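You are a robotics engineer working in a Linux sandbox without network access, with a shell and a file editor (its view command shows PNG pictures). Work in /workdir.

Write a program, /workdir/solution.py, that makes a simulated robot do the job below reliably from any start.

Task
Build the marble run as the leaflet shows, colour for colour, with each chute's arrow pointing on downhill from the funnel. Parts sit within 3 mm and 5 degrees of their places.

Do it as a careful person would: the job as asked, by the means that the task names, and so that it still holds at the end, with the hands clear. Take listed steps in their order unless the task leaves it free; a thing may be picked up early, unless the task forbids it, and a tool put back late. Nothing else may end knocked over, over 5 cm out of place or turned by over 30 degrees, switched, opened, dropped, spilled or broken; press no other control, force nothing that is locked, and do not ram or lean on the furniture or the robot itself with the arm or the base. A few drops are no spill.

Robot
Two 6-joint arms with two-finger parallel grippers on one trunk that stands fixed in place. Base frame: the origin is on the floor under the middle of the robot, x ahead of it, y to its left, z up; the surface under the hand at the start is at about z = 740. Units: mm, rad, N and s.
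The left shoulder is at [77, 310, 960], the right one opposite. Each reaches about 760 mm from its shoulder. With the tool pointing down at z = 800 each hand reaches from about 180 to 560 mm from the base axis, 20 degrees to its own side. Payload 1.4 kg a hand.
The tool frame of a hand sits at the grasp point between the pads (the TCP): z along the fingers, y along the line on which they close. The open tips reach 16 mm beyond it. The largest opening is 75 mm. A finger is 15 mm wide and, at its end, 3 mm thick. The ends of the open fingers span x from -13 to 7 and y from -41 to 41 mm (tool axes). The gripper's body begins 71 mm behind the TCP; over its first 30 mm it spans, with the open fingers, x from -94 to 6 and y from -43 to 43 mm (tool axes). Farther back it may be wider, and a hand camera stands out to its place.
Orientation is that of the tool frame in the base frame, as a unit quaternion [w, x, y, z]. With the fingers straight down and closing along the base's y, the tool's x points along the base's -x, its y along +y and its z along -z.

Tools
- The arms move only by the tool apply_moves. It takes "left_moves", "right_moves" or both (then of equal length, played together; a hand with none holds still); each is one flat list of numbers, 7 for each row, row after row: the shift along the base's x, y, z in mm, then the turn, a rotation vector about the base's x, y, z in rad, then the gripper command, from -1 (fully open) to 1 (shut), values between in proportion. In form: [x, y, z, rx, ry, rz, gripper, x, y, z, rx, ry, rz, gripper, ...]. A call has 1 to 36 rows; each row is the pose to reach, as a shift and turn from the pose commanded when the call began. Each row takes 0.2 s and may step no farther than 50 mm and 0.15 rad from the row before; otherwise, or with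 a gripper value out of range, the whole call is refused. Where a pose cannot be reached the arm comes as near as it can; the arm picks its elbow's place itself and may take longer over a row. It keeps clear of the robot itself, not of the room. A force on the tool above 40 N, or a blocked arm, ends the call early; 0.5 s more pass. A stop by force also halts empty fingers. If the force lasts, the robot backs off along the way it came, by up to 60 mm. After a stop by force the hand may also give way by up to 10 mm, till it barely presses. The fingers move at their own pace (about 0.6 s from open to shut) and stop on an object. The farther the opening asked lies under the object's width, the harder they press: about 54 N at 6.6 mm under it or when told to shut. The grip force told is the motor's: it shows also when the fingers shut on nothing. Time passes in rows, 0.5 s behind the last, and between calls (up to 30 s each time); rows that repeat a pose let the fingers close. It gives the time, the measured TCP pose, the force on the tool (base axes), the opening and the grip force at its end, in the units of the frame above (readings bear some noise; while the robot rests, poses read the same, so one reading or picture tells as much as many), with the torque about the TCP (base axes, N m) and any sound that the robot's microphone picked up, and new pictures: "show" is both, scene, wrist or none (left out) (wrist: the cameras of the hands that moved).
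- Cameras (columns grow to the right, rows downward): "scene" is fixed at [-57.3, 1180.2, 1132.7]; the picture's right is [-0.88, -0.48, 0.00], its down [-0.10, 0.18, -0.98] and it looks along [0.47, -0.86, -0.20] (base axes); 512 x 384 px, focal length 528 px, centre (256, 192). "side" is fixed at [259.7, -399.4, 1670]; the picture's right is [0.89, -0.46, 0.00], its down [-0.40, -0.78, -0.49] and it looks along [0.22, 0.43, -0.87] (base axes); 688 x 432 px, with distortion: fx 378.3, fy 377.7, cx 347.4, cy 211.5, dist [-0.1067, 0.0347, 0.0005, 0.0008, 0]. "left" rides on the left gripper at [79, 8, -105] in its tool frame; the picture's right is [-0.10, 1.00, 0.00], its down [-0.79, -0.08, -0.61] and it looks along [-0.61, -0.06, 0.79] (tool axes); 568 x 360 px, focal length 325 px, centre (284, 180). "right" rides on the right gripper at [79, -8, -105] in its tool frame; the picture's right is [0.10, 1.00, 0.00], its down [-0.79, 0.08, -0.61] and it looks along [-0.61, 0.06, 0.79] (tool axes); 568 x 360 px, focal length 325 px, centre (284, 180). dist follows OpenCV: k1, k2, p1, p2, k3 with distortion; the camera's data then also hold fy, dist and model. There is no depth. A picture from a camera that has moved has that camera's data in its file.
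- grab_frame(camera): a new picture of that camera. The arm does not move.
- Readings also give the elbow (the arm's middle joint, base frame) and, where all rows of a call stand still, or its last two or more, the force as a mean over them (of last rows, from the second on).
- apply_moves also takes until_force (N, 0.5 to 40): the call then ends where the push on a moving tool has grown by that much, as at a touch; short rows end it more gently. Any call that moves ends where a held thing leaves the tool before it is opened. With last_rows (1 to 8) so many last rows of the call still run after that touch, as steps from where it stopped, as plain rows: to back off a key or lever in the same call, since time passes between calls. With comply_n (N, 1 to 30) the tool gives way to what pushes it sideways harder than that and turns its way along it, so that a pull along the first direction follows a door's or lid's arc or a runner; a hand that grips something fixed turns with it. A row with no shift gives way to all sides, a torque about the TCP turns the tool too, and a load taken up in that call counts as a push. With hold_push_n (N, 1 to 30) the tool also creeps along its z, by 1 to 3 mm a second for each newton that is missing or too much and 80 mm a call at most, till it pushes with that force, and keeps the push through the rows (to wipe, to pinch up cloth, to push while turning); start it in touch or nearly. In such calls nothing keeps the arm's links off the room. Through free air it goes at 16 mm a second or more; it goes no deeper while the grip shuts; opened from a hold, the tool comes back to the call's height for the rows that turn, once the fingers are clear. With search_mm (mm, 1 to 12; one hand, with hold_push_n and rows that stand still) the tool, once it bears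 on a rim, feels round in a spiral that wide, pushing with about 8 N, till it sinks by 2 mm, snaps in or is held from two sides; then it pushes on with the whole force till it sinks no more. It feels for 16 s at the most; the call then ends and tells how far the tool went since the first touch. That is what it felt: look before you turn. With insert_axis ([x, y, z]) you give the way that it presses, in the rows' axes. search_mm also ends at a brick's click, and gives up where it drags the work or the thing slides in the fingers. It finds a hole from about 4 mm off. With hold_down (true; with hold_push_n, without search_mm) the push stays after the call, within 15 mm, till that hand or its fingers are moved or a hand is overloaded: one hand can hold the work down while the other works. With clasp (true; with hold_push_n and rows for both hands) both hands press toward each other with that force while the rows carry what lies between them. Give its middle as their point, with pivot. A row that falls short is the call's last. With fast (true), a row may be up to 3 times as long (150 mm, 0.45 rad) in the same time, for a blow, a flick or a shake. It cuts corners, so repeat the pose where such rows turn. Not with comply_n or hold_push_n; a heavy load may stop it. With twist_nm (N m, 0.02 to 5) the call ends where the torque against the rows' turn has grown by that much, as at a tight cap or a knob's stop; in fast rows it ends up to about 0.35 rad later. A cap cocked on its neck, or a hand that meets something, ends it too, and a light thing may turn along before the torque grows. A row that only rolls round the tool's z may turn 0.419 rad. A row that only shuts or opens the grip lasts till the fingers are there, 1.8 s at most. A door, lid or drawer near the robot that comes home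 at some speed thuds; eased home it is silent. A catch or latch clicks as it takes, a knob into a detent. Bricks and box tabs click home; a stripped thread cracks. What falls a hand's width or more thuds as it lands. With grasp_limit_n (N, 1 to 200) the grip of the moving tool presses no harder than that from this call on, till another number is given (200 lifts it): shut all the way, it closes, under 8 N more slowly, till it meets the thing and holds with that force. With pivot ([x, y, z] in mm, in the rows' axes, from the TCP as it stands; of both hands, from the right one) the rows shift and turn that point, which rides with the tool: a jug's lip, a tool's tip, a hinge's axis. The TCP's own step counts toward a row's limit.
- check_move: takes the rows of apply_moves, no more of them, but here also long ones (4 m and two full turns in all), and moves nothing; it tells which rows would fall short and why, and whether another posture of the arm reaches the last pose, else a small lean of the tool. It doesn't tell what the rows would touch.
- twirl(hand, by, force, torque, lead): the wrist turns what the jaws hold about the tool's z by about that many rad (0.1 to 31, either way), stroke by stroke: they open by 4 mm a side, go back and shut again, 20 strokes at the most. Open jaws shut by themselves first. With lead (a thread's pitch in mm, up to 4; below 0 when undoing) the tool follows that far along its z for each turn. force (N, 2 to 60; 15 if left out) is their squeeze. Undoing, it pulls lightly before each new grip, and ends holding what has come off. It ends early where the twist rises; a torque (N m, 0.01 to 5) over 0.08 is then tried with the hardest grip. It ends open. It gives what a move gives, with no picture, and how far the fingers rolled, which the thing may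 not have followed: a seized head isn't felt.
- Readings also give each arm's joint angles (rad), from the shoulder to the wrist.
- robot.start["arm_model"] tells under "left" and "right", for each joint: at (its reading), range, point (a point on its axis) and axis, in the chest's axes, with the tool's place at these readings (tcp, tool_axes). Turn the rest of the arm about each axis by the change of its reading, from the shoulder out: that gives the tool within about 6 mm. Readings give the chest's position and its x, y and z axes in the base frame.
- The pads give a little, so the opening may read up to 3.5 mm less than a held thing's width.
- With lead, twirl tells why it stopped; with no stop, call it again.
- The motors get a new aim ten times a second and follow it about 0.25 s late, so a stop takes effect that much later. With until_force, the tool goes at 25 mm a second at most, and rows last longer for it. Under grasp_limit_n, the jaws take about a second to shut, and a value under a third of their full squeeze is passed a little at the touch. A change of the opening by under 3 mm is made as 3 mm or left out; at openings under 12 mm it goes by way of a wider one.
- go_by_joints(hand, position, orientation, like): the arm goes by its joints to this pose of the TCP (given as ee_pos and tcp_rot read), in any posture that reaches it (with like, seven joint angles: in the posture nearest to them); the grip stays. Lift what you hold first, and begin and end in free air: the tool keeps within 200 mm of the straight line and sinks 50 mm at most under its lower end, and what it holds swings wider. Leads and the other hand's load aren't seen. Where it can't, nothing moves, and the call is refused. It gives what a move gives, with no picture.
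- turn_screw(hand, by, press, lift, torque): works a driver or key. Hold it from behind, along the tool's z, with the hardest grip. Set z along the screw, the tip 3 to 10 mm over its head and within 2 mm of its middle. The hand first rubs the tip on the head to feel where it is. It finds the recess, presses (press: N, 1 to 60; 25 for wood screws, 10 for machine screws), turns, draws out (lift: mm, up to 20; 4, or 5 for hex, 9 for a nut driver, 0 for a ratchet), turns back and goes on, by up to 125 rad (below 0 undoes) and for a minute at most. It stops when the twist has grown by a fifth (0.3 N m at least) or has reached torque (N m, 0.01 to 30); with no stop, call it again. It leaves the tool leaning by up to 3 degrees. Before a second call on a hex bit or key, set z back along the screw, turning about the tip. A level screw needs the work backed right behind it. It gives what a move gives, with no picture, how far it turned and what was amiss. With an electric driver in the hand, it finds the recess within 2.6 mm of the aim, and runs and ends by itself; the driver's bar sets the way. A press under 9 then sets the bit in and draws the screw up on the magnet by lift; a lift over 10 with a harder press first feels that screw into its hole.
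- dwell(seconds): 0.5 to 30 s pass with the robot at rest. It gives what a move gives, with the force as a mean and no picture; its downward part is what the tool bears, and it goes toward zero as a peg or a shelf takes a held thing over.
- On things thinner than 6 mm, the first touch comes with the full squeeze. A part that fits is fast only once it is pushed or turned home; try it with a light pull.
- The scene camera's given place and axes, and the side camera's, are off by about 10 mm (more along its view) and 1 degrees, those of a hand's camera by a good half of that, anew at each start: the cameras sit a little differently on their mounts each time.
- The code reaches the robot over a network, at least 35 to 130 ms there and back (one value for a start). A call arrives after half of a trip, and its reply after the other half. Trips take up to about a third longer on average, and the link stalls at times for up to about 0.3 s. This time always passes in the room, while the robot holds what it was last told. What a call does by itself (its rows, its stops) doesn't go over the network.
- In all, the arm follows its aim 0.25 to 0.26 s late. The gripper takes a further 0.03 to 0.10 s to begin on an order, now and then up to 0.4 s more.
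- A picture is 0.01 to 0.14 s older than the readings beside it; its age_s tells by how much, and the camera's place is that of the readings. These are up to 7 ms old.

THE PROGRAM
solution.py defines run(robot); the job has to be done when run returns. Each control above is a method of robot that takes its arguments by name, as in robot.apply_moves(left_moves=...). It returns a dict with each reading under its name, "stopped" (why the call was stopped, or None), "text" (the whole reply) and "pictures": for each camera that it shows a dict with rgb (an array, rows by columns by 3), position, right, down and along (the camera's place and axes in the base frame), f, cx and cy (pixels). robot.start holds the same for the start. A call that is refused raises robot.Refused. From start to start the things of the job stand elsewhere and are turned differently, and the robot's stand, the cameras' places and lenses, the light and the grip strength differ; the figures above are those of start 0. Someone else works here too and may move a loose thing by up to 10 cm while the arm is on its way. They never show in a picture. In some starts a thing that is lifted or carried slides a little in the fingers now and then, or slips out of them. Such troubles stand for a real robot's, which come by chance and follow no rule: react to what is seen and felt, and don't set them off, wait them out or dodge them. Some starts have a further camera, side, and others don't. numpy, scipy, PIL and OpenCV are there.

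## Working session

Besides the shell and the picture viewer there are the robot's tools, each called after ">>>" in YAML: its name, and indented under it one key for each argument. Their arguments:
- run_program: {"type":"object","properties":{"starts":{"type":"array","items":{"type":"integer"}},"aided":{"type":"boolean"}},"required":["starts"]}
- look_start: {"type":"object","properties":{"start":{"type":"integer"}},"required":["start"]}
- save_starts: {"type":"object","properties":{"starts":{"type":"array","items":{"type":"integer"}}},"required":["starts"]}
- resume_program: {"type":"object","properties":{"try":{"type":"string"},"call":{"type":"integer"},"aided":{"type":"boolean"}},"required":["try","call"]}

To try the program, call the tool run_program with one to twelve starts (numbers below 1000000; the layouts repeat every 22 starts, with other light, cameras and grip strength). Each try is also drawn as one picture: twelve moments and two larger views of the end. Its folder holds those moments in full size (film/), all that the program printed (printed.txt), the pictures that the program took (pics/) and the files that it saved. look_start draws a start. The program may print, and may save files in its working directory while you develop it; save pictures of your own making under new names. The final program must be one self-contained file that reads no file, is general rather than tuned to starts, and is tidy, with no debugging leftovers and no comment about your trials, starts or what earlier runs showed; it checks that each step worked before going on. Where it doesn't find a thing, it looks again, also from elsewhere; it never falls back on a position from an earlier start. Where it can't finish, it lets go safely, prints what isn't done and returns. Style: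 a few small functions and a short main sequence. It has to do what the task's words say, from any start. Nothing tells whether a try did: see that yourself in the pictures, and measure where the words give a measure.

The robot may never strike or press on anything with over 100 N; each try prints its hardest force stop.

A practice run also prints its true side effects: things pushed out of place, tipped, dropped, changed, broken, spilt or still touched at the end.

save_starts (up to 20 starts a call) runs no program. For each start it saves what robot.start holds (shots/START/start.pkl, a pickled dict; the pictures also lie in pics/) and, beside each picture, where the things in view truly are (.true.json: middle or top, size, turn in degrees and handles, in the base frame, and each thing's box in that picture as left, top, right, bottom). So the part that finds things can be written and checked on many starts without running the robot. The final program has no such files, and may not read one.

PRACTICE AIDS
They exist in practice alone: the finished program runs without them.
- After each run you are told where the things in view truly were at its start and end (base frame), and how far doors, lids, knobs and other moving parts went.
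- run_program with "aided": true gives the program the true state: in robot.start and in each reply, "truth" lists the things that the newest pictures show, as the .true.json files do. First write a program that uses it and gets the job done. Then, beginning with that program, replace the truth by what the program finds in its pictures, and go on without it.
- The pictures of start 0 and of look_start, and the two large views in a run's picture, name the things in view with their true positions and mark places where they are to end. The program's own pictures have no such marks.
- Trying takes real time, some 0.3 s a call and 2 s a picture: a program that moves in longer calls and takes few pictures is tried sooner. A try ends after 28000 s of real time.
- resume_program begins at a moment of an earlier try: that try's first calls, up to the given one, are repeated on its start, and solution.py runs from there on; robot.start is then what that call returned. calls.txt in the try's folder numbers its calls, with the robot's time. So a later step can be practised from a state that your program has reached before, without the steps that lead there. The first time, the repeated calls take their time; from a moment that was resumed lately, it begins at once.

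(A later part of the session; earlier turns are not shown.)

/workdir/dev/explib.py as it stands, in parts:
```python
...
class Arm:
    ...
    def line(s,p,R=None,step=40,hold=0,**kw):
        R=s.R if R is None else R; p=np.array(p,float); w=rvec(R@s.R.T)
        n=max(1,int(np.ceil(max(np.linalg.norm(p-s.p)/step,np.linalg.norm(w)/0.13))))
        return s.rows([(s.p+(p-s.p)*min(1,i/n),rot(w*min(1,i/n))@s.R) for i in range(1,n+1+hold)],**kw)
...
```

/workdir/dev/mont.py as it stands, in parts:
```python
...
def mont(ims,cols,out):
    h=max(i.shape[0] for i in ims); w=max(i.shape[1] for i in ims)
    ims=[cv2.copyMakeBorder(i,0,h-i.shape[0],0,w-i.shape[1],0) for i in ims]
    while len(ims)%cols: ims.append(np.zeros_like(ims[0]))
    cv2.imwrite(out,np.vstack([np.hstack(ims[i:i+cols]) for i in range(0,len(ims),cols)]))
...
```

View /workdir/tmp/a.png

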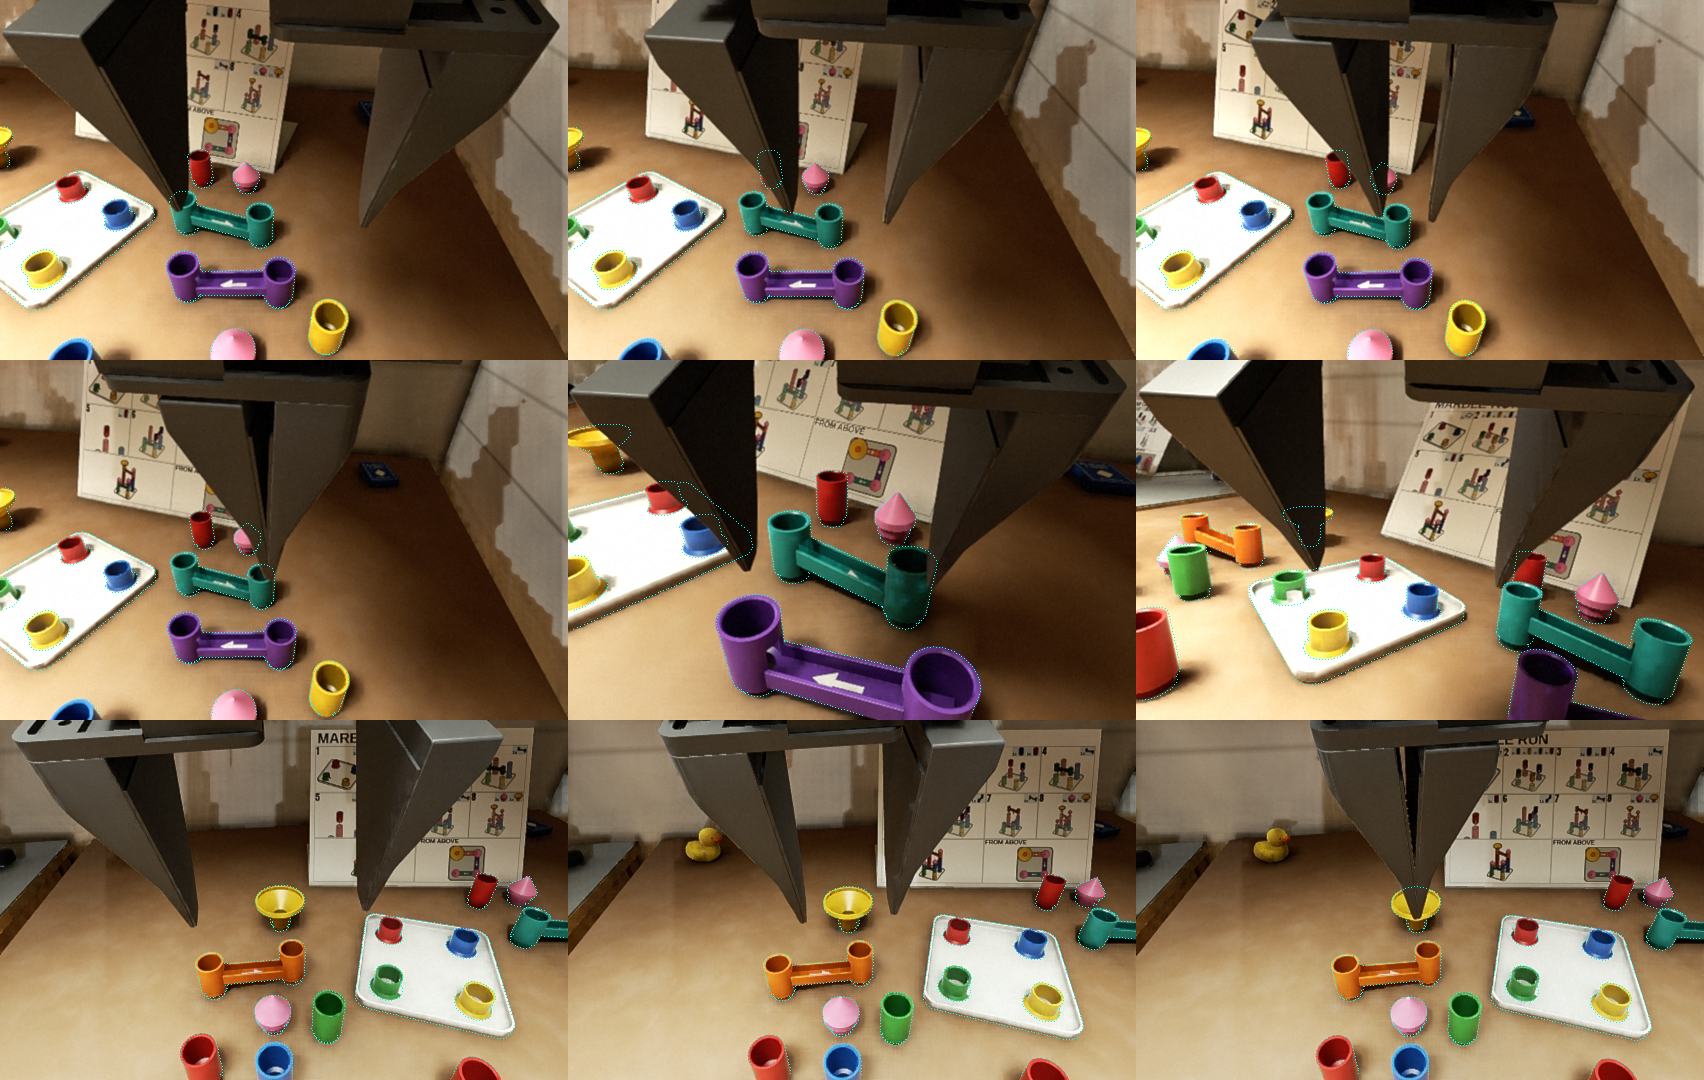

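```bash
cd /workdir && ls . dev runs && cat dev/kin.py dev/explib.py dev/mk.sh
```

```text
.:
dev
pics
runs
shots
solution.py
start0
tmp

dev:
an3.py
e1.py
e2.py
e3.py
explib.py
kin.py
mk.sh
mont.py
ov.py
t1.py
t2.py
t3.py
vis0.py

runs:
003_start0
004_start0
004_start1
005_start0
005_start1
005_start14
005_start17
005_start26
005_start3
006_start1
006_start12
006_start20
import numpy as np, pickle
from scipy.spatial.transform import Rotation as Rot
def rot(v): return Rot.from_rotvec(v).as_matrix()
def rvec(R): return Rot.from_matrix(R).as_rotvec()
J=[0,1,3,4,5,6]
class Kin:
    def __init__(s,start,hand):
        m=start['arm_model'][hand]
        s.at=np.array(m['at'])[J]; s.lim=np.array(m['range'])[J]
        s.pt=np.array(m['point'])[J]+start['chest position']; s.ax=np.array(m['axis'])[J]
        s.ax/=np.linalg.norm(s.ax,axis=1)[:,None]
        s.tcp=np.array(m['tcp'])+start['chest position']; s.R=Rot.from_matrix(np.array(m['tool_axes']).T).as_matrix()
    def fk(s,q):
        R=np.eye(3); t=np.zeros(3); pts=[]; axs=[]
        for p,a,d in zip(s.pt,s.ax,q-s.at):
            pts.append(R@p+t); axs.append(R@a)
            Ri=rot(a*d); t=t+R@(p-Ri@p); R=R@Ri
        return R@s.tcp+t, R@s.R, np.array(pts), np.array(axs)
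    def ik(s,p,R,q=None):
        q=s.at.copy() if q is None else q.copy()
        for i in range(60):
            pp,RR,pts,axs=s.fk(q)
            e=np.r_[p-pp,200*rvec(R@RR.T)]
            if np.linalg.norm(e)<0.01: break
            Jm=np.vstack([np.cross(axs,pp-pts).T,200*axs.T])
            dq=np.linalg.solve(Jm.T@Jm+25*np.eye(6),Jm.T@e)
            dq*=min(1,0.4/np.abs(dq).max())
            q=np.clip(q+dq,s.lim[:,0],s.lim[:,1])
        return q,np.linalg.norm(e)
def aim(head,pitch,roll=0):
    return rot([0,0,head])@rot([0,-pitch,0])@np.diag([-1.,1,-1])@rot([0,0,roll])
if __name__=='__main__':
    st=pickle.load(open('shots/0/start.pkl','rb'))
    np.set_printoptions(precision=2,suppress=True)
    for h in ('left','right'):
        k=Kin(st,h)
        p,R,pts,axs=k.fk(np.array([0,0,np.pi/2,np.pi/2,np.pi/2,0]))
        print(p,R,pts,axs,sep='\n')
    k=Kin(st,'left')
    for z in (790,860,920,990):
        row=[]
        for th in (0,20,30,40,45,50,55,60,65,70,80):
            r=400;q=None
            while True:
                q,e=k.ik(np.array([60+r+2,300,z]),aim(0,np.radians(th)),q)
                if e>0.5 and r>560: break
                if e>0.5 and th<20: break
                r+=2
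            row.append((th,r))
        print(z,row)
import pickle, time
class Rec:
    def __init__(s,robot):
        s.r=robot; s.log=[('start',{},robot.start)]; s.last=robot.start
    def call(s,name,tag='',**kw):
        out=getattr(s.r,name)(**kw); s.log.append((name+':'+tag,kw,out))
        if 'left_ee_pos' in out: s.last=out
        return out
    def save(s): pickle.dump(s.log,open('log.pkl','wb'))
    def pose(s,h):
        q=s.last[h+'_tcp_rot']
        return np.array(s.last[h+'_ee_pos']),Rot.from_quat([q[1],q[2],q[3],q[0]]).as_matrix()
    def shift(s,h,d,r=(0,0,0),g=-1,step=40,hold=0,tag='',**kw):
        d=np.array(d,float); r=np.array(r,float)
        n=max(1,int(np.ceil(max(np.linalg.norm(d)/step,np.linalg.norm(r)/0.13))))
        rows=[]
        for i in range(1,n+1+hold):
            f=min(1,i/n); rows+=list(d*f)+list(r*f)+[g]
        return s.call('apply_moves',tag,**{h+'_moves':[float(v) for v in rows]},**kw)
    def goto(s,h,p,R,g=-1,**kw):
        p0,R0=s.pose(h)
        out=s.shift(h,np.array(p)-p0,rvec(R@R0.T),g,**kw)
        p1,R1=s.pose(h)
        print(h,'goto',np.round(p),'err',np.round(p1-p,1),np.round(np.degrees(rvec(R1@R.T)),1),'F',out[h+'_wrist_force'],out['stopped'],'t',out['time'])
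        return out
D=np.radians
def quat(R):
    q=Rot.from_matrix(R).as_quat(); return [float(q[3]),*map(float,q[:3])]
class Arm:
    """tracks the commanded pose"""
    def __init__(s,r,h):
        s.r=r; s.h=h; s.k=Kin(r.log[0][2],h); s.p,s.R=r.pose(h); s.g=-1
        s.sync(s.p,s.R)
    def sync(s,p,R):
        o=s.r.call('go_by_joints',hand=s.h,position=[float(v) for v in p],orientation=quat(R))
        s.p,s.R=np.array(p,float),R; s.r.log[-1]+=((s.p,s.R),); return o
    def q(s): return np.array(s.r.last[s.h+'_joint angles'])[J]
    def rows(s,poses,**kw):
        rows=[]
        for p,R in poses: rows+=[*(p-s.p),*rvec(R@s.R.T),s.g]
        o=s.r.call('apply_moves',**{s.h+'_moves':[float(v) for v in rows]},**kw)
        s.p,s.R=poses[-1]; s.r.log[-1]+=((s.p,s.R),)
        if 'reach' in o['text'] or o['stopped']: print(o['stopped'],[l for l in o['text'].split('\n') if 'reach' in l])
        return o
    def line(s,p,R=None,step=40,hold=0,**kw):
        R=s.R if R is None else R; p=np.array(p,float); w=rvec(R@s.R.T)
        n=max(1,int(np.ceil(max(np.linalg.norm(p-s.p)/step,np.linalg.norm(w)/0.13))))
        return s.rows([(s.p+(p-s.p)*min(1,i/n),rot(w*min(1,i/n))@s.R) for i in range(1,n+1+hold)],**kw)
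    def head(s,p): return np.arctan2(p[1]-s.k.pt[0][1],p[0]-s.k.pt[0][0])
    def ok(s,p,R):
        q,e=s.k.ik(np.array(p,float),R,np.array([0,.7,1.2,.5,1.57,0])); return e<0.5 and q[2]>0.5 and abs(q[3])<1.45
    def minpitch(s,p,dh=0,lo=0):
        for th in range(lo,80,2):
            if s.ok(p,aim(s.head(p)+dh,D(th))): return th
        return None
#!/bin/bash
cd /workdir; (sed '/^if __name__/,$d' dev/kin.py; cat dev/explib.py dev/$1.py) > solution.py
```

```bash
cd /workdir && cat dev/vis0.py && cat dev/e2.py && cat dev/mont.py
```

```text
import numpy as np, cv2, pickle
from kin import *
GAMMA=[2.2]
COL=['red','orange','yellow','green','teal','blue','purple','pink','white']
A=np.linspace(0,2*np.pi,72,endpoint=False)
def lathe(prof,x=0,y=0):
    return np.vstack([np.c_[x+r*np.cos(A),y+r*np.sin(A),np.full(len(A),z)] for r,z in prof])
G=dict(rs=14.3,hs=9.,r=17.8,h=58.,tn=22.,tb=30.3,tr=21.9,tt=2.1,th=55.8,fs=34.,fb=50.,fr=39.9,fh=58.2,tw=12.5,t0=24.7,t1=38.3,t2=13.7,t3=27.3,sf=22.3,sz=3.4,sz2=7.5,sh=29.8,ph=14.5,pr=18.,pw=94.3,sp=55.,cs=55.)
def pieces(name,g=G):
    c,k=name.split()[0],name.split()[-1]
    sp=lambda x=0:lathe([(g['rs'],0),(g['rs'],g['hs'])],x)
    tube=lambda x=0:lathe([(g['r'],g['hs']),(g['r'],g['h'])],x)
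    if k=='column': P=[sp(),tube()]
    if k=='turret': P=[sp(),lathe([(g['r'],g['hs']),(g['r'],g['tn'])]),lathe([(g['tr'],g['tn']),(g['tr'],g['tb']),(g['tt'],g['th'])])]
    if k=='funnel': P=[sp(),lathe([(g['r'],g['hs']),(g['r'],g['fs'])]),lathe([(g['r'],g['fs']),(g['fr'],g['fb']),(g['fr'],g['fh'])])]
    if k=='chute':
        s=g['cs']
        P=[sp(-s),sp(s),tube(-s),tube(s),np.array([[x,y,z] for x,zs in ((-42,(g['t0'],g['t1'])),(42,(g['t2'],g['t3']))) for z in zs for y in (-g['tw'],g['tw'])])]
    if k=='base':
        w=g['pw']-g['pr']
        out=[('white',np.vstack([lathe([(g['pr'],0),(g['pr'],g['ph'])],x,y) for x in (-w,w) for y in (-w,w)]))]
        s=g['sp']
        for c,x,y in (('red',-s,s),('blue',s,s),('yellow',s,-s),('green',-s,-s)):
            out+=[(c,lathe([(g['sf'],g['sz']),(g['r'],g['sz2'])],x,y)),(c,lathe([(g['r'],g['sz2']),(g['r'],g['sh'])],x,y))]
        return out
    return [(c,p) for p in P]
class Thing:
    def __init__(s,name,p,R): s.name=name; s.p=np.array(p,float); s.R=R; s.pieces=pieces(name)
def from_truth(t):
    return Thing(t['name'],[*t['centre'][:2],t['foot_top_z'][0]],rot([0,0,np.radians(t['yaw'])]))
class Cam:
    def __init__(s,pic):
        s.p=np.array(pic['position'],float); s.R=Rot.from_matrix(np.c_[pic['right'],pic['down'],pic['along']]).as_matrix()
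        s.f=pic['f']; s.c=np.array([pic['cx'],pic['cy']])-.5; s.rgb=pic['rgb']; s.size=s.rgb.shape[:2]
    def project(s,X):
        Y=(X-s.p)@s.R
        return s.c+s.f*Y[:,:2]/Y[:,2:],Y[:,2]
HUE=dict(red=(-3,11,.62),orange=(22,12,.78),yellow=(47,11,.66),green=(120,35,.35),teal=(172,22,.35),blue=(218,22,.35),purple=(280,25,.35),pink=(-22,18,.25))
def classes(rgb):
    hsv=cv2.cvtColor(cv2.GaussianBlur(rgb.astype(np.float32)/255,(0,0),.6),cv2.COLOR_RGB2HSV)
    h,s,v=hsv[...,0],hsv[...,1],hsv[...,2]
    sg=lambda x:1/(1+np.exp(-np.clip(x,-20,20)))
    out={}
    for c,(m,w,s0) in HUE.items():
        out[c]=sg((w-np.abs((h-m+180)%360-180))/2)*sg((s-s0)/.03)*sg((v-.09)/.015)
    out['white']=sg((.3-s)/.03)*sg((v-.4)/.04)
    return out
def render(cam,things):
    items=[]
    for i,t in enumerate(things):
        for c,P in t.pieces:
            X=P@t.R.T+t.p; uv,z=cam.project(X)
            if z.min()<25: continue
            if (uv.max(0)<0).any() or (uv.min(0)>cam.size[::-1]).any(): continue
            h=cv2.convexHull(uv.astype(np.float32),returnPoints=False)[:,0]
            items.append((np.linalg.norm(X.mean(0)-cam.p)+(1e4 if c=='white' else 0),i,c,uv[h],X[h],P[h]))
    items.sort(key=lambda a:-a[0])
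    lab=np.full(cam.size,-1,np.int16)
    for k,it in enumerate(items): cv2.fillConvexPoly(lab,np.round(it[3]*16).astype(np.int32),k,shift=4)
    return items,lab
def contour(cam,things,block=None,step=3.):
    items,lab=render(cam,things)
    own=np.array([it[1] for it in items]+[-1]); col=np.array([COL.index(it[2]) for it in items]+[-1])
    H,W=cam.size; out=[]
    for k,(d,i,c,uv,X,P) in enumerate(items):
        e=np.roll(uv,-1,0)-uv; L=np.linalg.norm(e,axis=1); cum=np.r_[0,np.cumsum(L)]
        s=np.arange(0,cum[-1]-1e-3,max(step,cum[-1]/400)); j=np.searchsorted(cum,s,'right')-1; f=((s-cum[j])/L[j])[:,None]
        Xs=X[j]*(1-f)+np.roll(X,-1,0)[j]*f
        p,_=cam.project(Xs); n=np.c_[e[j,1],-e[j,0]]/L[j,None]
        ok=(p>4).all(1)&(p<(W-5,H-5)).all(1); p,n,Xs=p[ok],n[ok],Xs[ok]
        at=lambda m,o:m[tuple(np.round(p+o*n).astype(int).T[::-1])]
        a,b=at(lab,-1.5),at(lab,2.5)
        ok=(col[a]==col[k])&(own[a]==i)&(col[b]!=col[k])&(b<k)
        if block is not None: ok&=at(block,0)==0
        out.append(np.c_[p,n,Xs,np.full(len(p),i),np.full(len(p),col[k]),col[b]][ok])
    return np.vstack(out) if out else np.zeros((0,10))
def sample(img,p,n,t):
    m=(p[:,None]+t[None,:,None]*n[:,None]).astype(np.float32)
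    return cv2.remap(img,m,None,cv2.INTER_LINEAR,borderMode=cv2.BORDER_REPLICATE)
def edges(cam,prob,C,reach):
    p,n=C[:,:2],C[:,2:4]; w=3
    t=np.arange(-reach-w,reach+w+.1,.5); pr=np.zeros((len(C),len(t)),np.float32)
    for ci in np.unique(C[:,8]).astype(int):
        m=C[:,8]==ci; pr[m]=sample(prob[COL[ci]],p[m],n[m],t)
    cs=np.cumsum(np.c_[np.zeros(len(C)),pr],1); k=2*w
    i=np.arange(k,len(t)-k)
    sc=((cs[:,i]-cs[:,i-k])-(cs[:,i+k+1]-cs[:,i+1]))/k
    best=np.argmax(sc*(1-.3*(t[i]/reach)**2),1); q=sc[np.arange(len(C)),best]; d=t[i][best]
    tt=np.arange(-2.5,2.51,.25)
    rgb=sample(255*(cam.rgb.astype(np.float32)/255)**GAMMA[0],p+d[:,None]*n,n,tt)
    fg,bg=rgb[:,:2].mean(1),rgb[:,-2:].mean(1); u=fg-bg
    a=np.clip(np.einsum('ijk,ik->ij',rgb-bg[:,None],u)/((u*u).sum(1)[:,None]+1e-3),0,1)
    d=d-2.5+.25*(a.sum(1)-.5*a[:,0]-.5*a[:,-1])
    return d,q,np.linalg.norm(255*((fg/255)**(1/GAMMA[0])-(bg/255)**(1/GAMMA[0])),axis=1)
def jac(cam,C):
    X=C[:,4:7]; n=C[:,2:4]; Y=(X-cam.p)@cam.R
    g=np.c_[n,-(n*Y[:,:2]).sum(1)/Y[:,2]]*cam.f/Y[:,2:]
    return g@cam.R.T
def coarse(cam,prob,things,r=60):
    items,lab=render(cam,things)
    col=np.array([COL.index(it[2]) for it in items]+[-1])[lab]
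    sc=0
    for i,c in enumerate(COL[:-1]):
        m=(col==i).astype(np.float32)
        if m.any(): sc=sc+cv2.matchTemplate(cv2.copyMakeBorder(prob[c].astype(np.float32),r,r,r,r,0),m,cv2.TM_CCORR)
    y,x=np.unravel_index(np.argmax(sc),sc.shape)
    cam.R=cam.R@rot(np.array([y-r,-(x-r),0])/cam.f)
def fitcam(cam,prob,things,block=None):
    p0,R0=cam.p.copy(),cam.R.copy()
    coarse(cam,prob,things)
    for reach in (20,20,14,10,7,5,3,3,2):
        C=contour(cam,things,block)
        d,q,con=edges(cam,prob,C,reach); ok=q>.4; C,d=C[ok],d[ok]
        g=jac(cam,C); Jm=-np.c_[g,np.cross(C[:,4:7]-cam.p,g)]
        x=np.zeros(6); pri=np.diag(1/np.array([10,10,10,.08,.08,.08])**2); x0=np.r_[cam.p-p0,rvec(cam.R@R0.T)]
        sg=reach/4
        for it in range(4):
            r=d-Jm@x; w=1/(1+(r/sg)**2)/(4*sg**2)
            H=Jm.T@(Jm*w[:,None])+pri
            x=np.linalg.solve(H,Jm.T@(w*d)-pri@x0)
        cam.p=cam.p+x[:3]; cam.R=rot(x[3:])@cam.R
    return C,d-Jm@x,np.sqrt(np.diag(np.linalg.inv(H)))
def draw(cam,things,block=None,sc=2,C=None):
    im=cv2.resize(cam.rgb[:,:,::-1],None,fx=sc,fy=sc,interpolation=cv2.INTER_CUBIC)
    C=contour(cam,things,block) if C is None else C
    for p in C[:,:2]: im[int((p[1]+.5)*sc),int((p[0]+.5)*sc)]=(255,255,0)
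    return np.ascontiguousarray(im[::-1,::-1])
def run(robot):
    r=Rec(robot)
    rng=np.random.default_rng(int(abs(robot.start['left_ee_pos'][0])*10))
    try:
        th={}
        for h,sg in (('right',-1),('left',1)):
            a=Arm(r,h)
            def view(p,pitch,dh=0):
                p=np.array(p,float)
                t=a.minpitch(p,dh,pitch)
                if t is None: return
                a.line(p,aim(a.head(p)+dh,D(t)),hold=3,show='wrist')
                for t in r.last['truth']: th[(t['name'],tuple(t['centre']))]=t
            view([420,sg*280,1040],20)
            for g in (-0.5,0,0.5,1,-1):
                a.g=g; a.line(a.p,hold=4,show='wrist')
            view([450,sg*100,1040],20)
            view([400,sg*130,980],0,-sg*0.3)
            base=[t for t in th.values() if 'base' in t['name']][0]; b=np.array(base['centre'])
            view([b[0]-60,b[1]+sg*30,900],20)
            view([b[0]-10,b[1]+sg*30,850],35)
            view([b[0]+30,b[1]+sg*0,860],45,sg*0.3)
            view([b[0]-60,b[1]+sg*100,900],20)
            mine=[t for t in th.values() if t['name'].split()[-1] in ('column','turret','funnel','chute') and sg*(t['centre'][1]-b[1])>0]
            for i in rng.permutation(len(mine))[:7]:
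                c=np.array(mine[i]['centre']); hd=a.head(c)
                p=c+[-30*np.cos(hd),-30*np.sin(hd),0]; p[2]=860
                view(p,int(rng.uniform(10,45)),rng.uniform(-.4,.4))
            view([380,sg*380,960],10)
    finally:
        r.save()
import sys, cv2, numpy as np, os
def mont(ims,cols,out):
    h=max(i.shape[0] for i in ims); w=max(i.shape[1] for i in ims)
    ims=[cv2.copyMakeBorder(i,0,h-i.shape[0],0,w-i.shape[1],0) for i in ims]
    while len(ims)%cols: ims.append(np.zeros_like(ims[0]))
    cv2.imwrite(out,np.vstack([np.hstack(ims[i:i+cols]) for i in range(0,len(ims),cols)]))
if __name__=='__main__':
    out,cols,sc=sys.argv[1],int(sys.argv[2]),float(sys.argv[3])
    ims=[]
    for f in sys.argv[4:]:
        a=cv2.imread(f)
        if 'left' in f or 'right' in f: a=a[::-1,::-1]
        a=cv2.resize(a,None,fx=sc,fy=sc,interpolation=cv2.INTER_CUBIC)
        cv2.putText(a,os.path.basename(f)[:-4],(3,14),0,0.5,(255,255,255),1)
        ims.append(a)
    mont(ims,cols,out)
```

View /workdir/start0/pics/000_side.png

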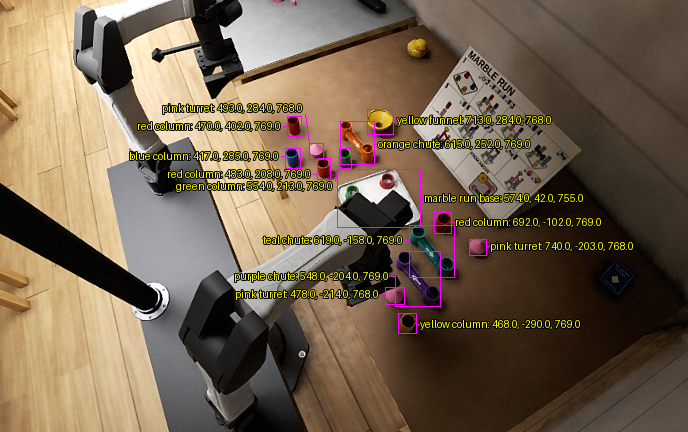

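View /workdir/start0/pics/000_scene.png

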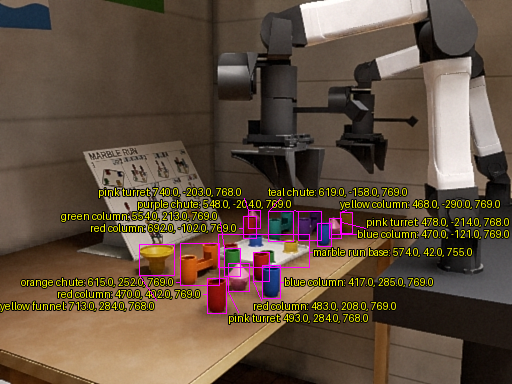

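```bash
cd /workdir && python3 -c "
import pickle,json
L=pickle.load(open('runs/006_start1/log.pkl','rb'))
for t in L[0][2]['truth']: print(t)
print(L[3][2].keys())
print(L[3][2]['text'])
print(L[3][1])
"; cat runs/006_start1/calls.txt | head -20; ls runs/006_start1/pics | head -40; cat dev/t1.py dev/t3.py
```

```text
{'name': 'marble run base', 'centre': [603.0, 48.0, 755.0], 'size': [190.0, 190.0, 30.0], 'yaw': -114.0, 'tilt': 0, 'foot_top_z': [740.0, 770.0]}
{'name': 'red column', 'centre': [425.0, 99.0, 769.0], 'size': [35.0, 35.0, 58.0], 'yaw': -64.0, 'tilt': 0, 'foot_top_z': [740.0, 798.0]}
{'name': 'red column', 'centre': [737.0, -120.0, 769.0], 'size': [35.0, 35.0, 58.0], 'yaw': -89.0, 'tilt': 0, 'foot_top_z': [740.0, 798.0]}
{'name': 'red column', 'centre': [486.0, 360.0, 769.0], 'size': [35.0, 35.0, 58.0], 'yaw': -85.0, 'tilt': 0, 'foot_top_z': [740.0, 798.0]}
{'name': 'blue column', 'centre': [421.0, -101.0, 769.0], 'size': [35.0, 35.0, 58.0], 'yaw': -92.0, 'tilt': 0, 'foot_top_z': [740.0, 798.0]}
{'name': 'blue column', 'centre': [465.0, 286.0, 769.0], 'size': [35.0, 35.0, 58.0], 'yaw': -95.0, 'tilt': 0, 'foot_top_z': [740.0, 798.0]}
{'name': 'yellow column', 'centre': [489.0, -332.0, 769.0], 'size': [35.0, 35.0, 58.0], 'yaw': -76.0, 'tilt': 0, 'foot_top_z': [740.0, 798.0]}
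{'name': 'green column', 'centre': [521.0, 218.0, 769.0], 'size': [35.0, 35.0, 58.0], 'yaw': -110.0, 'tilt': 0, 'foot_top_z': [740.0, 798.0]}
{'name': 'orange chute', 'centre': [609.0, 301.0, 769.0], 'size': [145.0, 35.0, 58.0], 'yaw': -85.0, 'tilt': 0, 'foot_top_z': [740.0, 798.0]}
{'name': 'purple chute', 'centre': [533.0, -220.0, 769.0], 'size': [145.0, 35.0, 58.0], 'yaw': 93.0, 'tilt': 0, 'foot_top_z': [740.0, 798.0]}
{'name': 'teal chute', 'centre': [628.0, -184.0, 769.0], 'size': [145.0, 35.0, 58.0], 'yaw': -95.0, 'tilt': 0, 'foot_top_z': [740.0, 798.0]}
{'name': 'yellow funnel', 'centre': [730.0, 249.0, 768.0], 'size': [78.0, 78.0, 57.0], 'yaw': -73.0, 'tilt': 0, 'foot_top_z': [740.0, 797.0]}
{'name': 'pink turret', 'centre': [456.0, -238.0, 768.0], 'size': [44.0, 44.0, 56.0], 'yaw': -73.0, 'tilt': 0, 'foot_top_z': [740.0, 796.0]}
{'name': 'pink turret', 'centre': [541.0, 281.0, 768.0], 'size': [44.0, 44.0, 56.0], 'yaw': -86.0, 'tilt': 0, 'foot_top_z': [740.0, 796.0]}
{'name': 'pink turret', 'centre': [733.0, -198.0, 768.0], 'size': [44.0, 44.0, 56.0], 'yaw': -93.0, 'tilt': 0, 'foot_top_z': [740.0, 796.0]}
dict_keys(['stopped', 'text', 'time', 'left_ee_pos', 'left_tcp_rot', 'left_wrist_force', 'left_mean force', 'left_ft_torque', 'left_finger_gap', 'left_grasp_force', 'left_joint angles', 'left_elbow', 'right_ee_pos', 'right_tcp_rot', 'right_wrist_force', 'right_mean force', 'right_ft_torque', 'right_finger_gap', 'right_grasp_force', 'right_joint angles', 'right_elbow', "right joints allow a turn about the tool's z of", 'chest position', 'chest axes', 'truth', 'pictures'])
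time: 4.7
left_ee_pos: [348.7, 492.8, 957.6]
left_tcp_rot: [0.006, -0.002, 1.0, 0.011]
left_wrist_force: [0.7, -0.1, 0.7]
left_mean force: [0.22, -0.02, -0.04]
left_ft_torque: [0.04, 0.02, -0.05]
left_finger_gap: 75.1
left_grasp_force: 0.0
left_joint angles: [-0.52, 0.419, 0.0, 1.403, 1.299, 1.583, -0.515]
left_elbow: [171.0, 362.9, 1201.0]
right_ee_pos: [416.7, -279.0, 1033.1]
right_tcp_rot: [0.158, -0.027, 0.987, 0.003]
right_wrist_force: [0.5, -0.1, -2.2]
right_mean force: [0.09, 0.96, -2.56]
right_ft_torque: [-0.01, 0.02, -0.06]
right_finger_gap: 56.0
right_grasp_force: 0.1
right_joint angles: [0.059, 0.223, 0.0, 1.356, 1.244, 1.574, 0.003]
right_elbow: [138.1, -295.1, 1217.2]
right joints allow a turn about the tool's z of: [2.094, -2.094]
chest position: [0.1, 0.1, 960.0]
chest axes: [[1.0, 0.0, 0.0], [0.0, 1.0, 0.0], [0.0, 0.0, 1.0]]
{'right_moves': [0.0, 0.0, 0.0, 0.0, 0.0, 0.0, -0.5, 0.0, 0.0, 0.0, 0.0, 0.0, 0.0, -0.5, 0.0, 0.0, 0.0, 0.0, 0.0, 0.0, -0.5, 0.0, 0.0, 0.0, 0.0, 0.0, 0.0, -0.5, 0.0, 0.0, 0.0, 0.0, 0.0, 0.0, -0.5], 'show': 'wrist'}
1 0.8 s go_by_joints
2 2.9 s apply_moves
3 4.7 s apply_moves
4 6.5 s apply_moves
5 8.4 s apply_moves
6 10.2 s apply_moves
7 12.3 s apply_moves
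8 14.5 s apply_moves
9 16.6 s apply_moves
10 19.1 s apply_moves
11 20.7 s apply_moves
12 22.8 s apply_moves
13 25.0 s apply_moves
14 27.3 s apply_moves
15 29.3 s apply_moves
16 31.4 s apply_moves
17 34.1 s apply_moves
18 36.1 s apply_moves
19 38.9 s apply_moves
20 41.4 s apply_moves
000_left.json
000_left.png
000_right.json
000_right.png
000_scene.json
000_scene.png
000_side.json
000_side.png
002_right.json
002_right.png
003_right.json
003_right.png
004_right.json
004_right.png
006_right.json
006_right.png
007_right.json
007_right.png
008_right.json
008_right.png
010_right.json
010_right.png
011_right.json
011_right.png
012_right.json
012_right.png
014_right.json
014_right.png
015_right.json
015_right.png
016_right.json
016_right.png
018_right.json
018_right.png
019_right.json
019_right.png
020_right.json
020_right.png
022_right.json
022_right.png
import sys; sys.path.insert(0,'dev')
from vis0 import *
from mont import mont
import glob
np.set_printoptions(precision=1,suppress=True,linewidth=200)
data=[]
for run in sorted(glob.glob('runs/006_*')):
    L=pickle.load(open(run+'/log.pkl','rb')); th={}; ims=[]
    for e in L:
        for t in e[2].get('truth',[]):
            if 'base' not in t['name']: th[(t['name'],tuple(t['centre']))]=t
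    base=[t for t in L[0][2]['truth'] if 'base' in t['name']][0]
    for e in L[1:]:
        o=e[2]
        for t in o.get('truth',[]):
            if 'base' in t['name']: base=t
        for h,pic in o.get('pictures',{}).items():
            things=[from_truth(t) for t in list(th.values())+[base] if t['name'].split()[-1] in ('column','turret','funnel','chute','base')]
            cam=Cam(pic); p0,R0=cam.p.copy(),cam.R.copy(); prob=classes(cam.rgb)
            C,r,sd=fitcam(cam,prob,things)
            q=np.array(o[h+'_joint angles'])[J]
            print(run[-3:],h[0],(q*100).round().astype(int),'dp',R0.T@(cam.p-p0),'dR',np.degrees(rvec(R0.T@cam.R)),len(C),'mad %.2f'%np.median(np.abs(r)),sd[:3].max().round(1))
            ims.append(draw(cam,things,sc=1))
            data.append(dict(run=run,h=h,o=o,cam=cam,things=things,sd=sd,mad=np.median(np.abs(r)),n=len(C),cmd=e[3],start=L[0][2]))
    mont(ims,4,'tmp/fit_%s.png'%run.split('start')[1])
pickle.dump(data,open('tmp/data.pkl','wb'))
import sys; sys.path.insert(0,'dev')
from vis0 import *
from scipy.optimize import least_squares
np.set_printoptions(precision=1,suppress=True,linewidth=220)
G,data=pickle.load(open('tmp/data2.pkl','rb'))
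def torque(k,q):
    p,R,pts,axs=k.fk(q)
    # rough masses
    com=[(pts[1]+pts[2])/2,(pts[2]+pts[3])/2,pts[4],pts[5]+R[:,2]*20]; m=[1.47,.98,.85,1.0]; frm=[1,2,3,5]
    t=np.zeros(6)
    for c,mm,f in zip(com,m,frm):
        for j in range(f+1): t[j]+=axs[j]@np.cross((c-pts[j])/1000,[0,0,-9.81*mm])
    return t
for run in sorted({d['run'] for d in data}):
  if run.split('start')[1] not in sys.argv[1:]: continue
  for h in ('right','left'):
    ds=[d for d in data if d['run']==run and d['h']==h and d['n']>300]
    k=Kin(ds[0]['start'],h)
    for d in ds:
        d['q']=np.array(d['o'][h+'_joint angles'])[J]; d['tau']=torque(k,d['q'])
        d['qc']=k.ik(*d['cmd'],d['q'])[0]
    c=Cam(ds[0]['o']['pictures'][h]); p,R,_,_=k.fk(ds[0]['q']); mp,mR=R.T@(c.p-p),R.T@c.R
    def res(x):
        out=[]
        for d in ds:
            p,R,_,_=k.fk(d['q']+x[6:12]+x[12:].reshape(-1,6)[[id(e) for e in ds].index(id(d))])
            out+=[(p+R@(mp+x[:3])-d['cam'].p)/.7,rvec(R@mR@rot(x[3:6])@d['cam'].R.T)/.003]
        return np.concatenate(out+[x[:3]/6,x[3:6]/.01,x[6:12]/.05,x[12:]/.015])
    s=least_squares(res,np.zeros(12+6*len(ds)))
    x=s.x
    print(run[-2:],h,'mount',x[:3],np.degrees(x[3:6]),'off',x[6:12]*1000)
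    for d,e in zip(ds,x[12:].reshape(-1,6)):
        print('  q',(d['q']*100).round().astype(int),'err',((e+x[6:12])*1000).round().astype(int),'cmd-q',((d['qc']-d['q'])*1000).round().astype(int),'tau',d['tau'][1:5])
```

```bash
cd /workdir && python3 dev/mont.py tmp/m.png 3 1 runs/006_start1/pics/00{2,4,7}_right.png runs/006_start12/pics/00{2,4,7}_right.png runs/006_start20/pics/00{2,4,7}_right.png; ls runs/006_start1/pics | grep png | tr '\n' ' '
```

```text
000_left.png 000_right.png 000_scene.png 000_side.png 002_right.png 003_right.png 004_right.png 006_right.png 007_right.png 008_right.png 010_right.png 011_right.png 012_right.png 014_right.png 015_right.png 016_right.png 018_right.png 019_right.png 020_right.png 022_right.png 023_right.png 024_right.png 026_right.png 027_right.png 030_left.png 031_left.png 032_left.png 034_left.png 035_left.png 036_left.png 038_left.png 039_left.png 040_left.png 042_left.png 043_left.png 044_left.png 046_left.png 047_left.png 048_left.png 050_left.png 051_left.png 052_left.png 054_left.png 055_left.png [ WARN:0@0.037] global loadsave.cpp:275 findDecoder imread_('runs/006_start12/pics/004_right.png'): can't open/read file: check file path/integrity
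Traceback (most recent call last):
  File "/workdir/dev/mont.py", line 12, in <module>
    if 'left' in f or 'right' in f: a=a[::-1,::-1]
                                      ~^^^^^^^^^^^
TypeError: 'NoneType' object is not subscriptable
```

View /workdir/tmp/m.png

```text
The path /workdir/tmp/m.png does not exist. Please provide a valid path.
```

```bash
cd /workdir && cat > dev/f1.py <<'E'
import sys; sys.path.insert(0,'dev')
import pickle,cv2,numpy as np
from mont import mont
ims=[]
for s in (1,12,20):
    L=pickle.load(open(f'runs/006_start{s}/log.pkl','rb'))
    P=[(e[2]['right_finger_gap'],e[2]['pictures']['right']['rgb']) for e in L[1:] if 'right' in e[2].get('pictures',{})][:5]
    for i in (0,2,4):
        g,a=P[i]; a=(255*(a/255)**.6).astype(np.uint8); a=np.ascontiguousarray(a[:,:,::-1]); cv2.putText(a,str(g),(3,14),0,.5,(255,255,255)); ims.append(a)
mont(ims,3,'tmp/m.png')
E
python3 dev/f1.py
```

```text
(no output)
```

View /workdir/tmp/m.png

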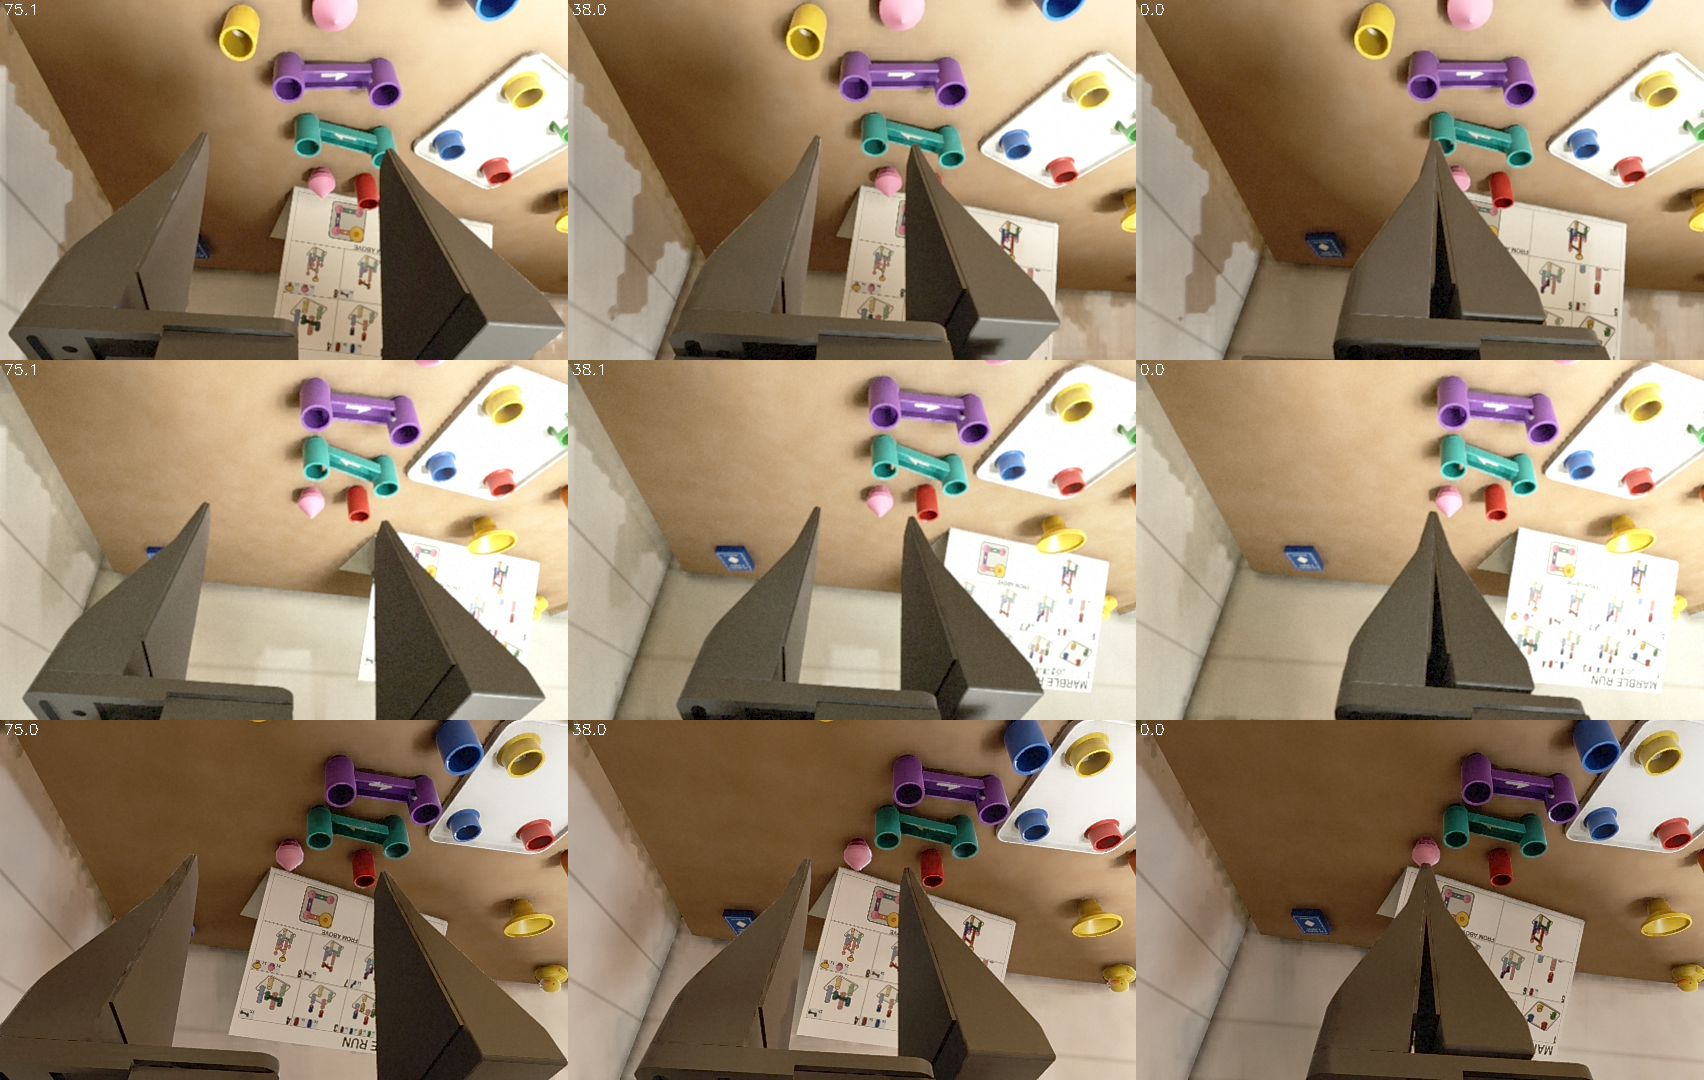

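```bash
cd /workdir && cat > dev/f2.py <<'E'
import sys; sys.path.insert(0,'dev')
import pickle,cv2,numpy as np
from mont import mont
L=pickle.load(open(f'runs/006_start12/log.pkl','rb'))
P=[(e[2]['right_finger_gap'],e[2]['pictures']['right']['rgb']) for e in L[1:] if 'right' in e[2].get('pictures',{})][:5]
ims=[]
for i in (0,4):
    g,a=P[i]; a=(255*(a/255)**.5).astype(np.uint8)[120:,:,::-1]; a=cv2.resize(a,None,fx=3,fy=3,interpolation=cv2.INTER_CUBIC)
    for x in range(0,568,20): cv2.line(a,(x*3+1,0),(x*3+1,6),(0,0,255)); cv2.putText(a,str(x),(x*3-8,18),0,.35,(0,0,255))
    for y in range(120,360,20): cv2.line(a,(0,(y-120)*3+1),(6,(y-120)*3+1),(0,0,255)); cv2.putText(a,str(y),(8,(y-120)*3+5),0,.35,(0,0,255))
    ims.append(a)
mont(ims,1,'tmp/m.png')
E
python3 dev/f2.py
```

```text
(no output)
```

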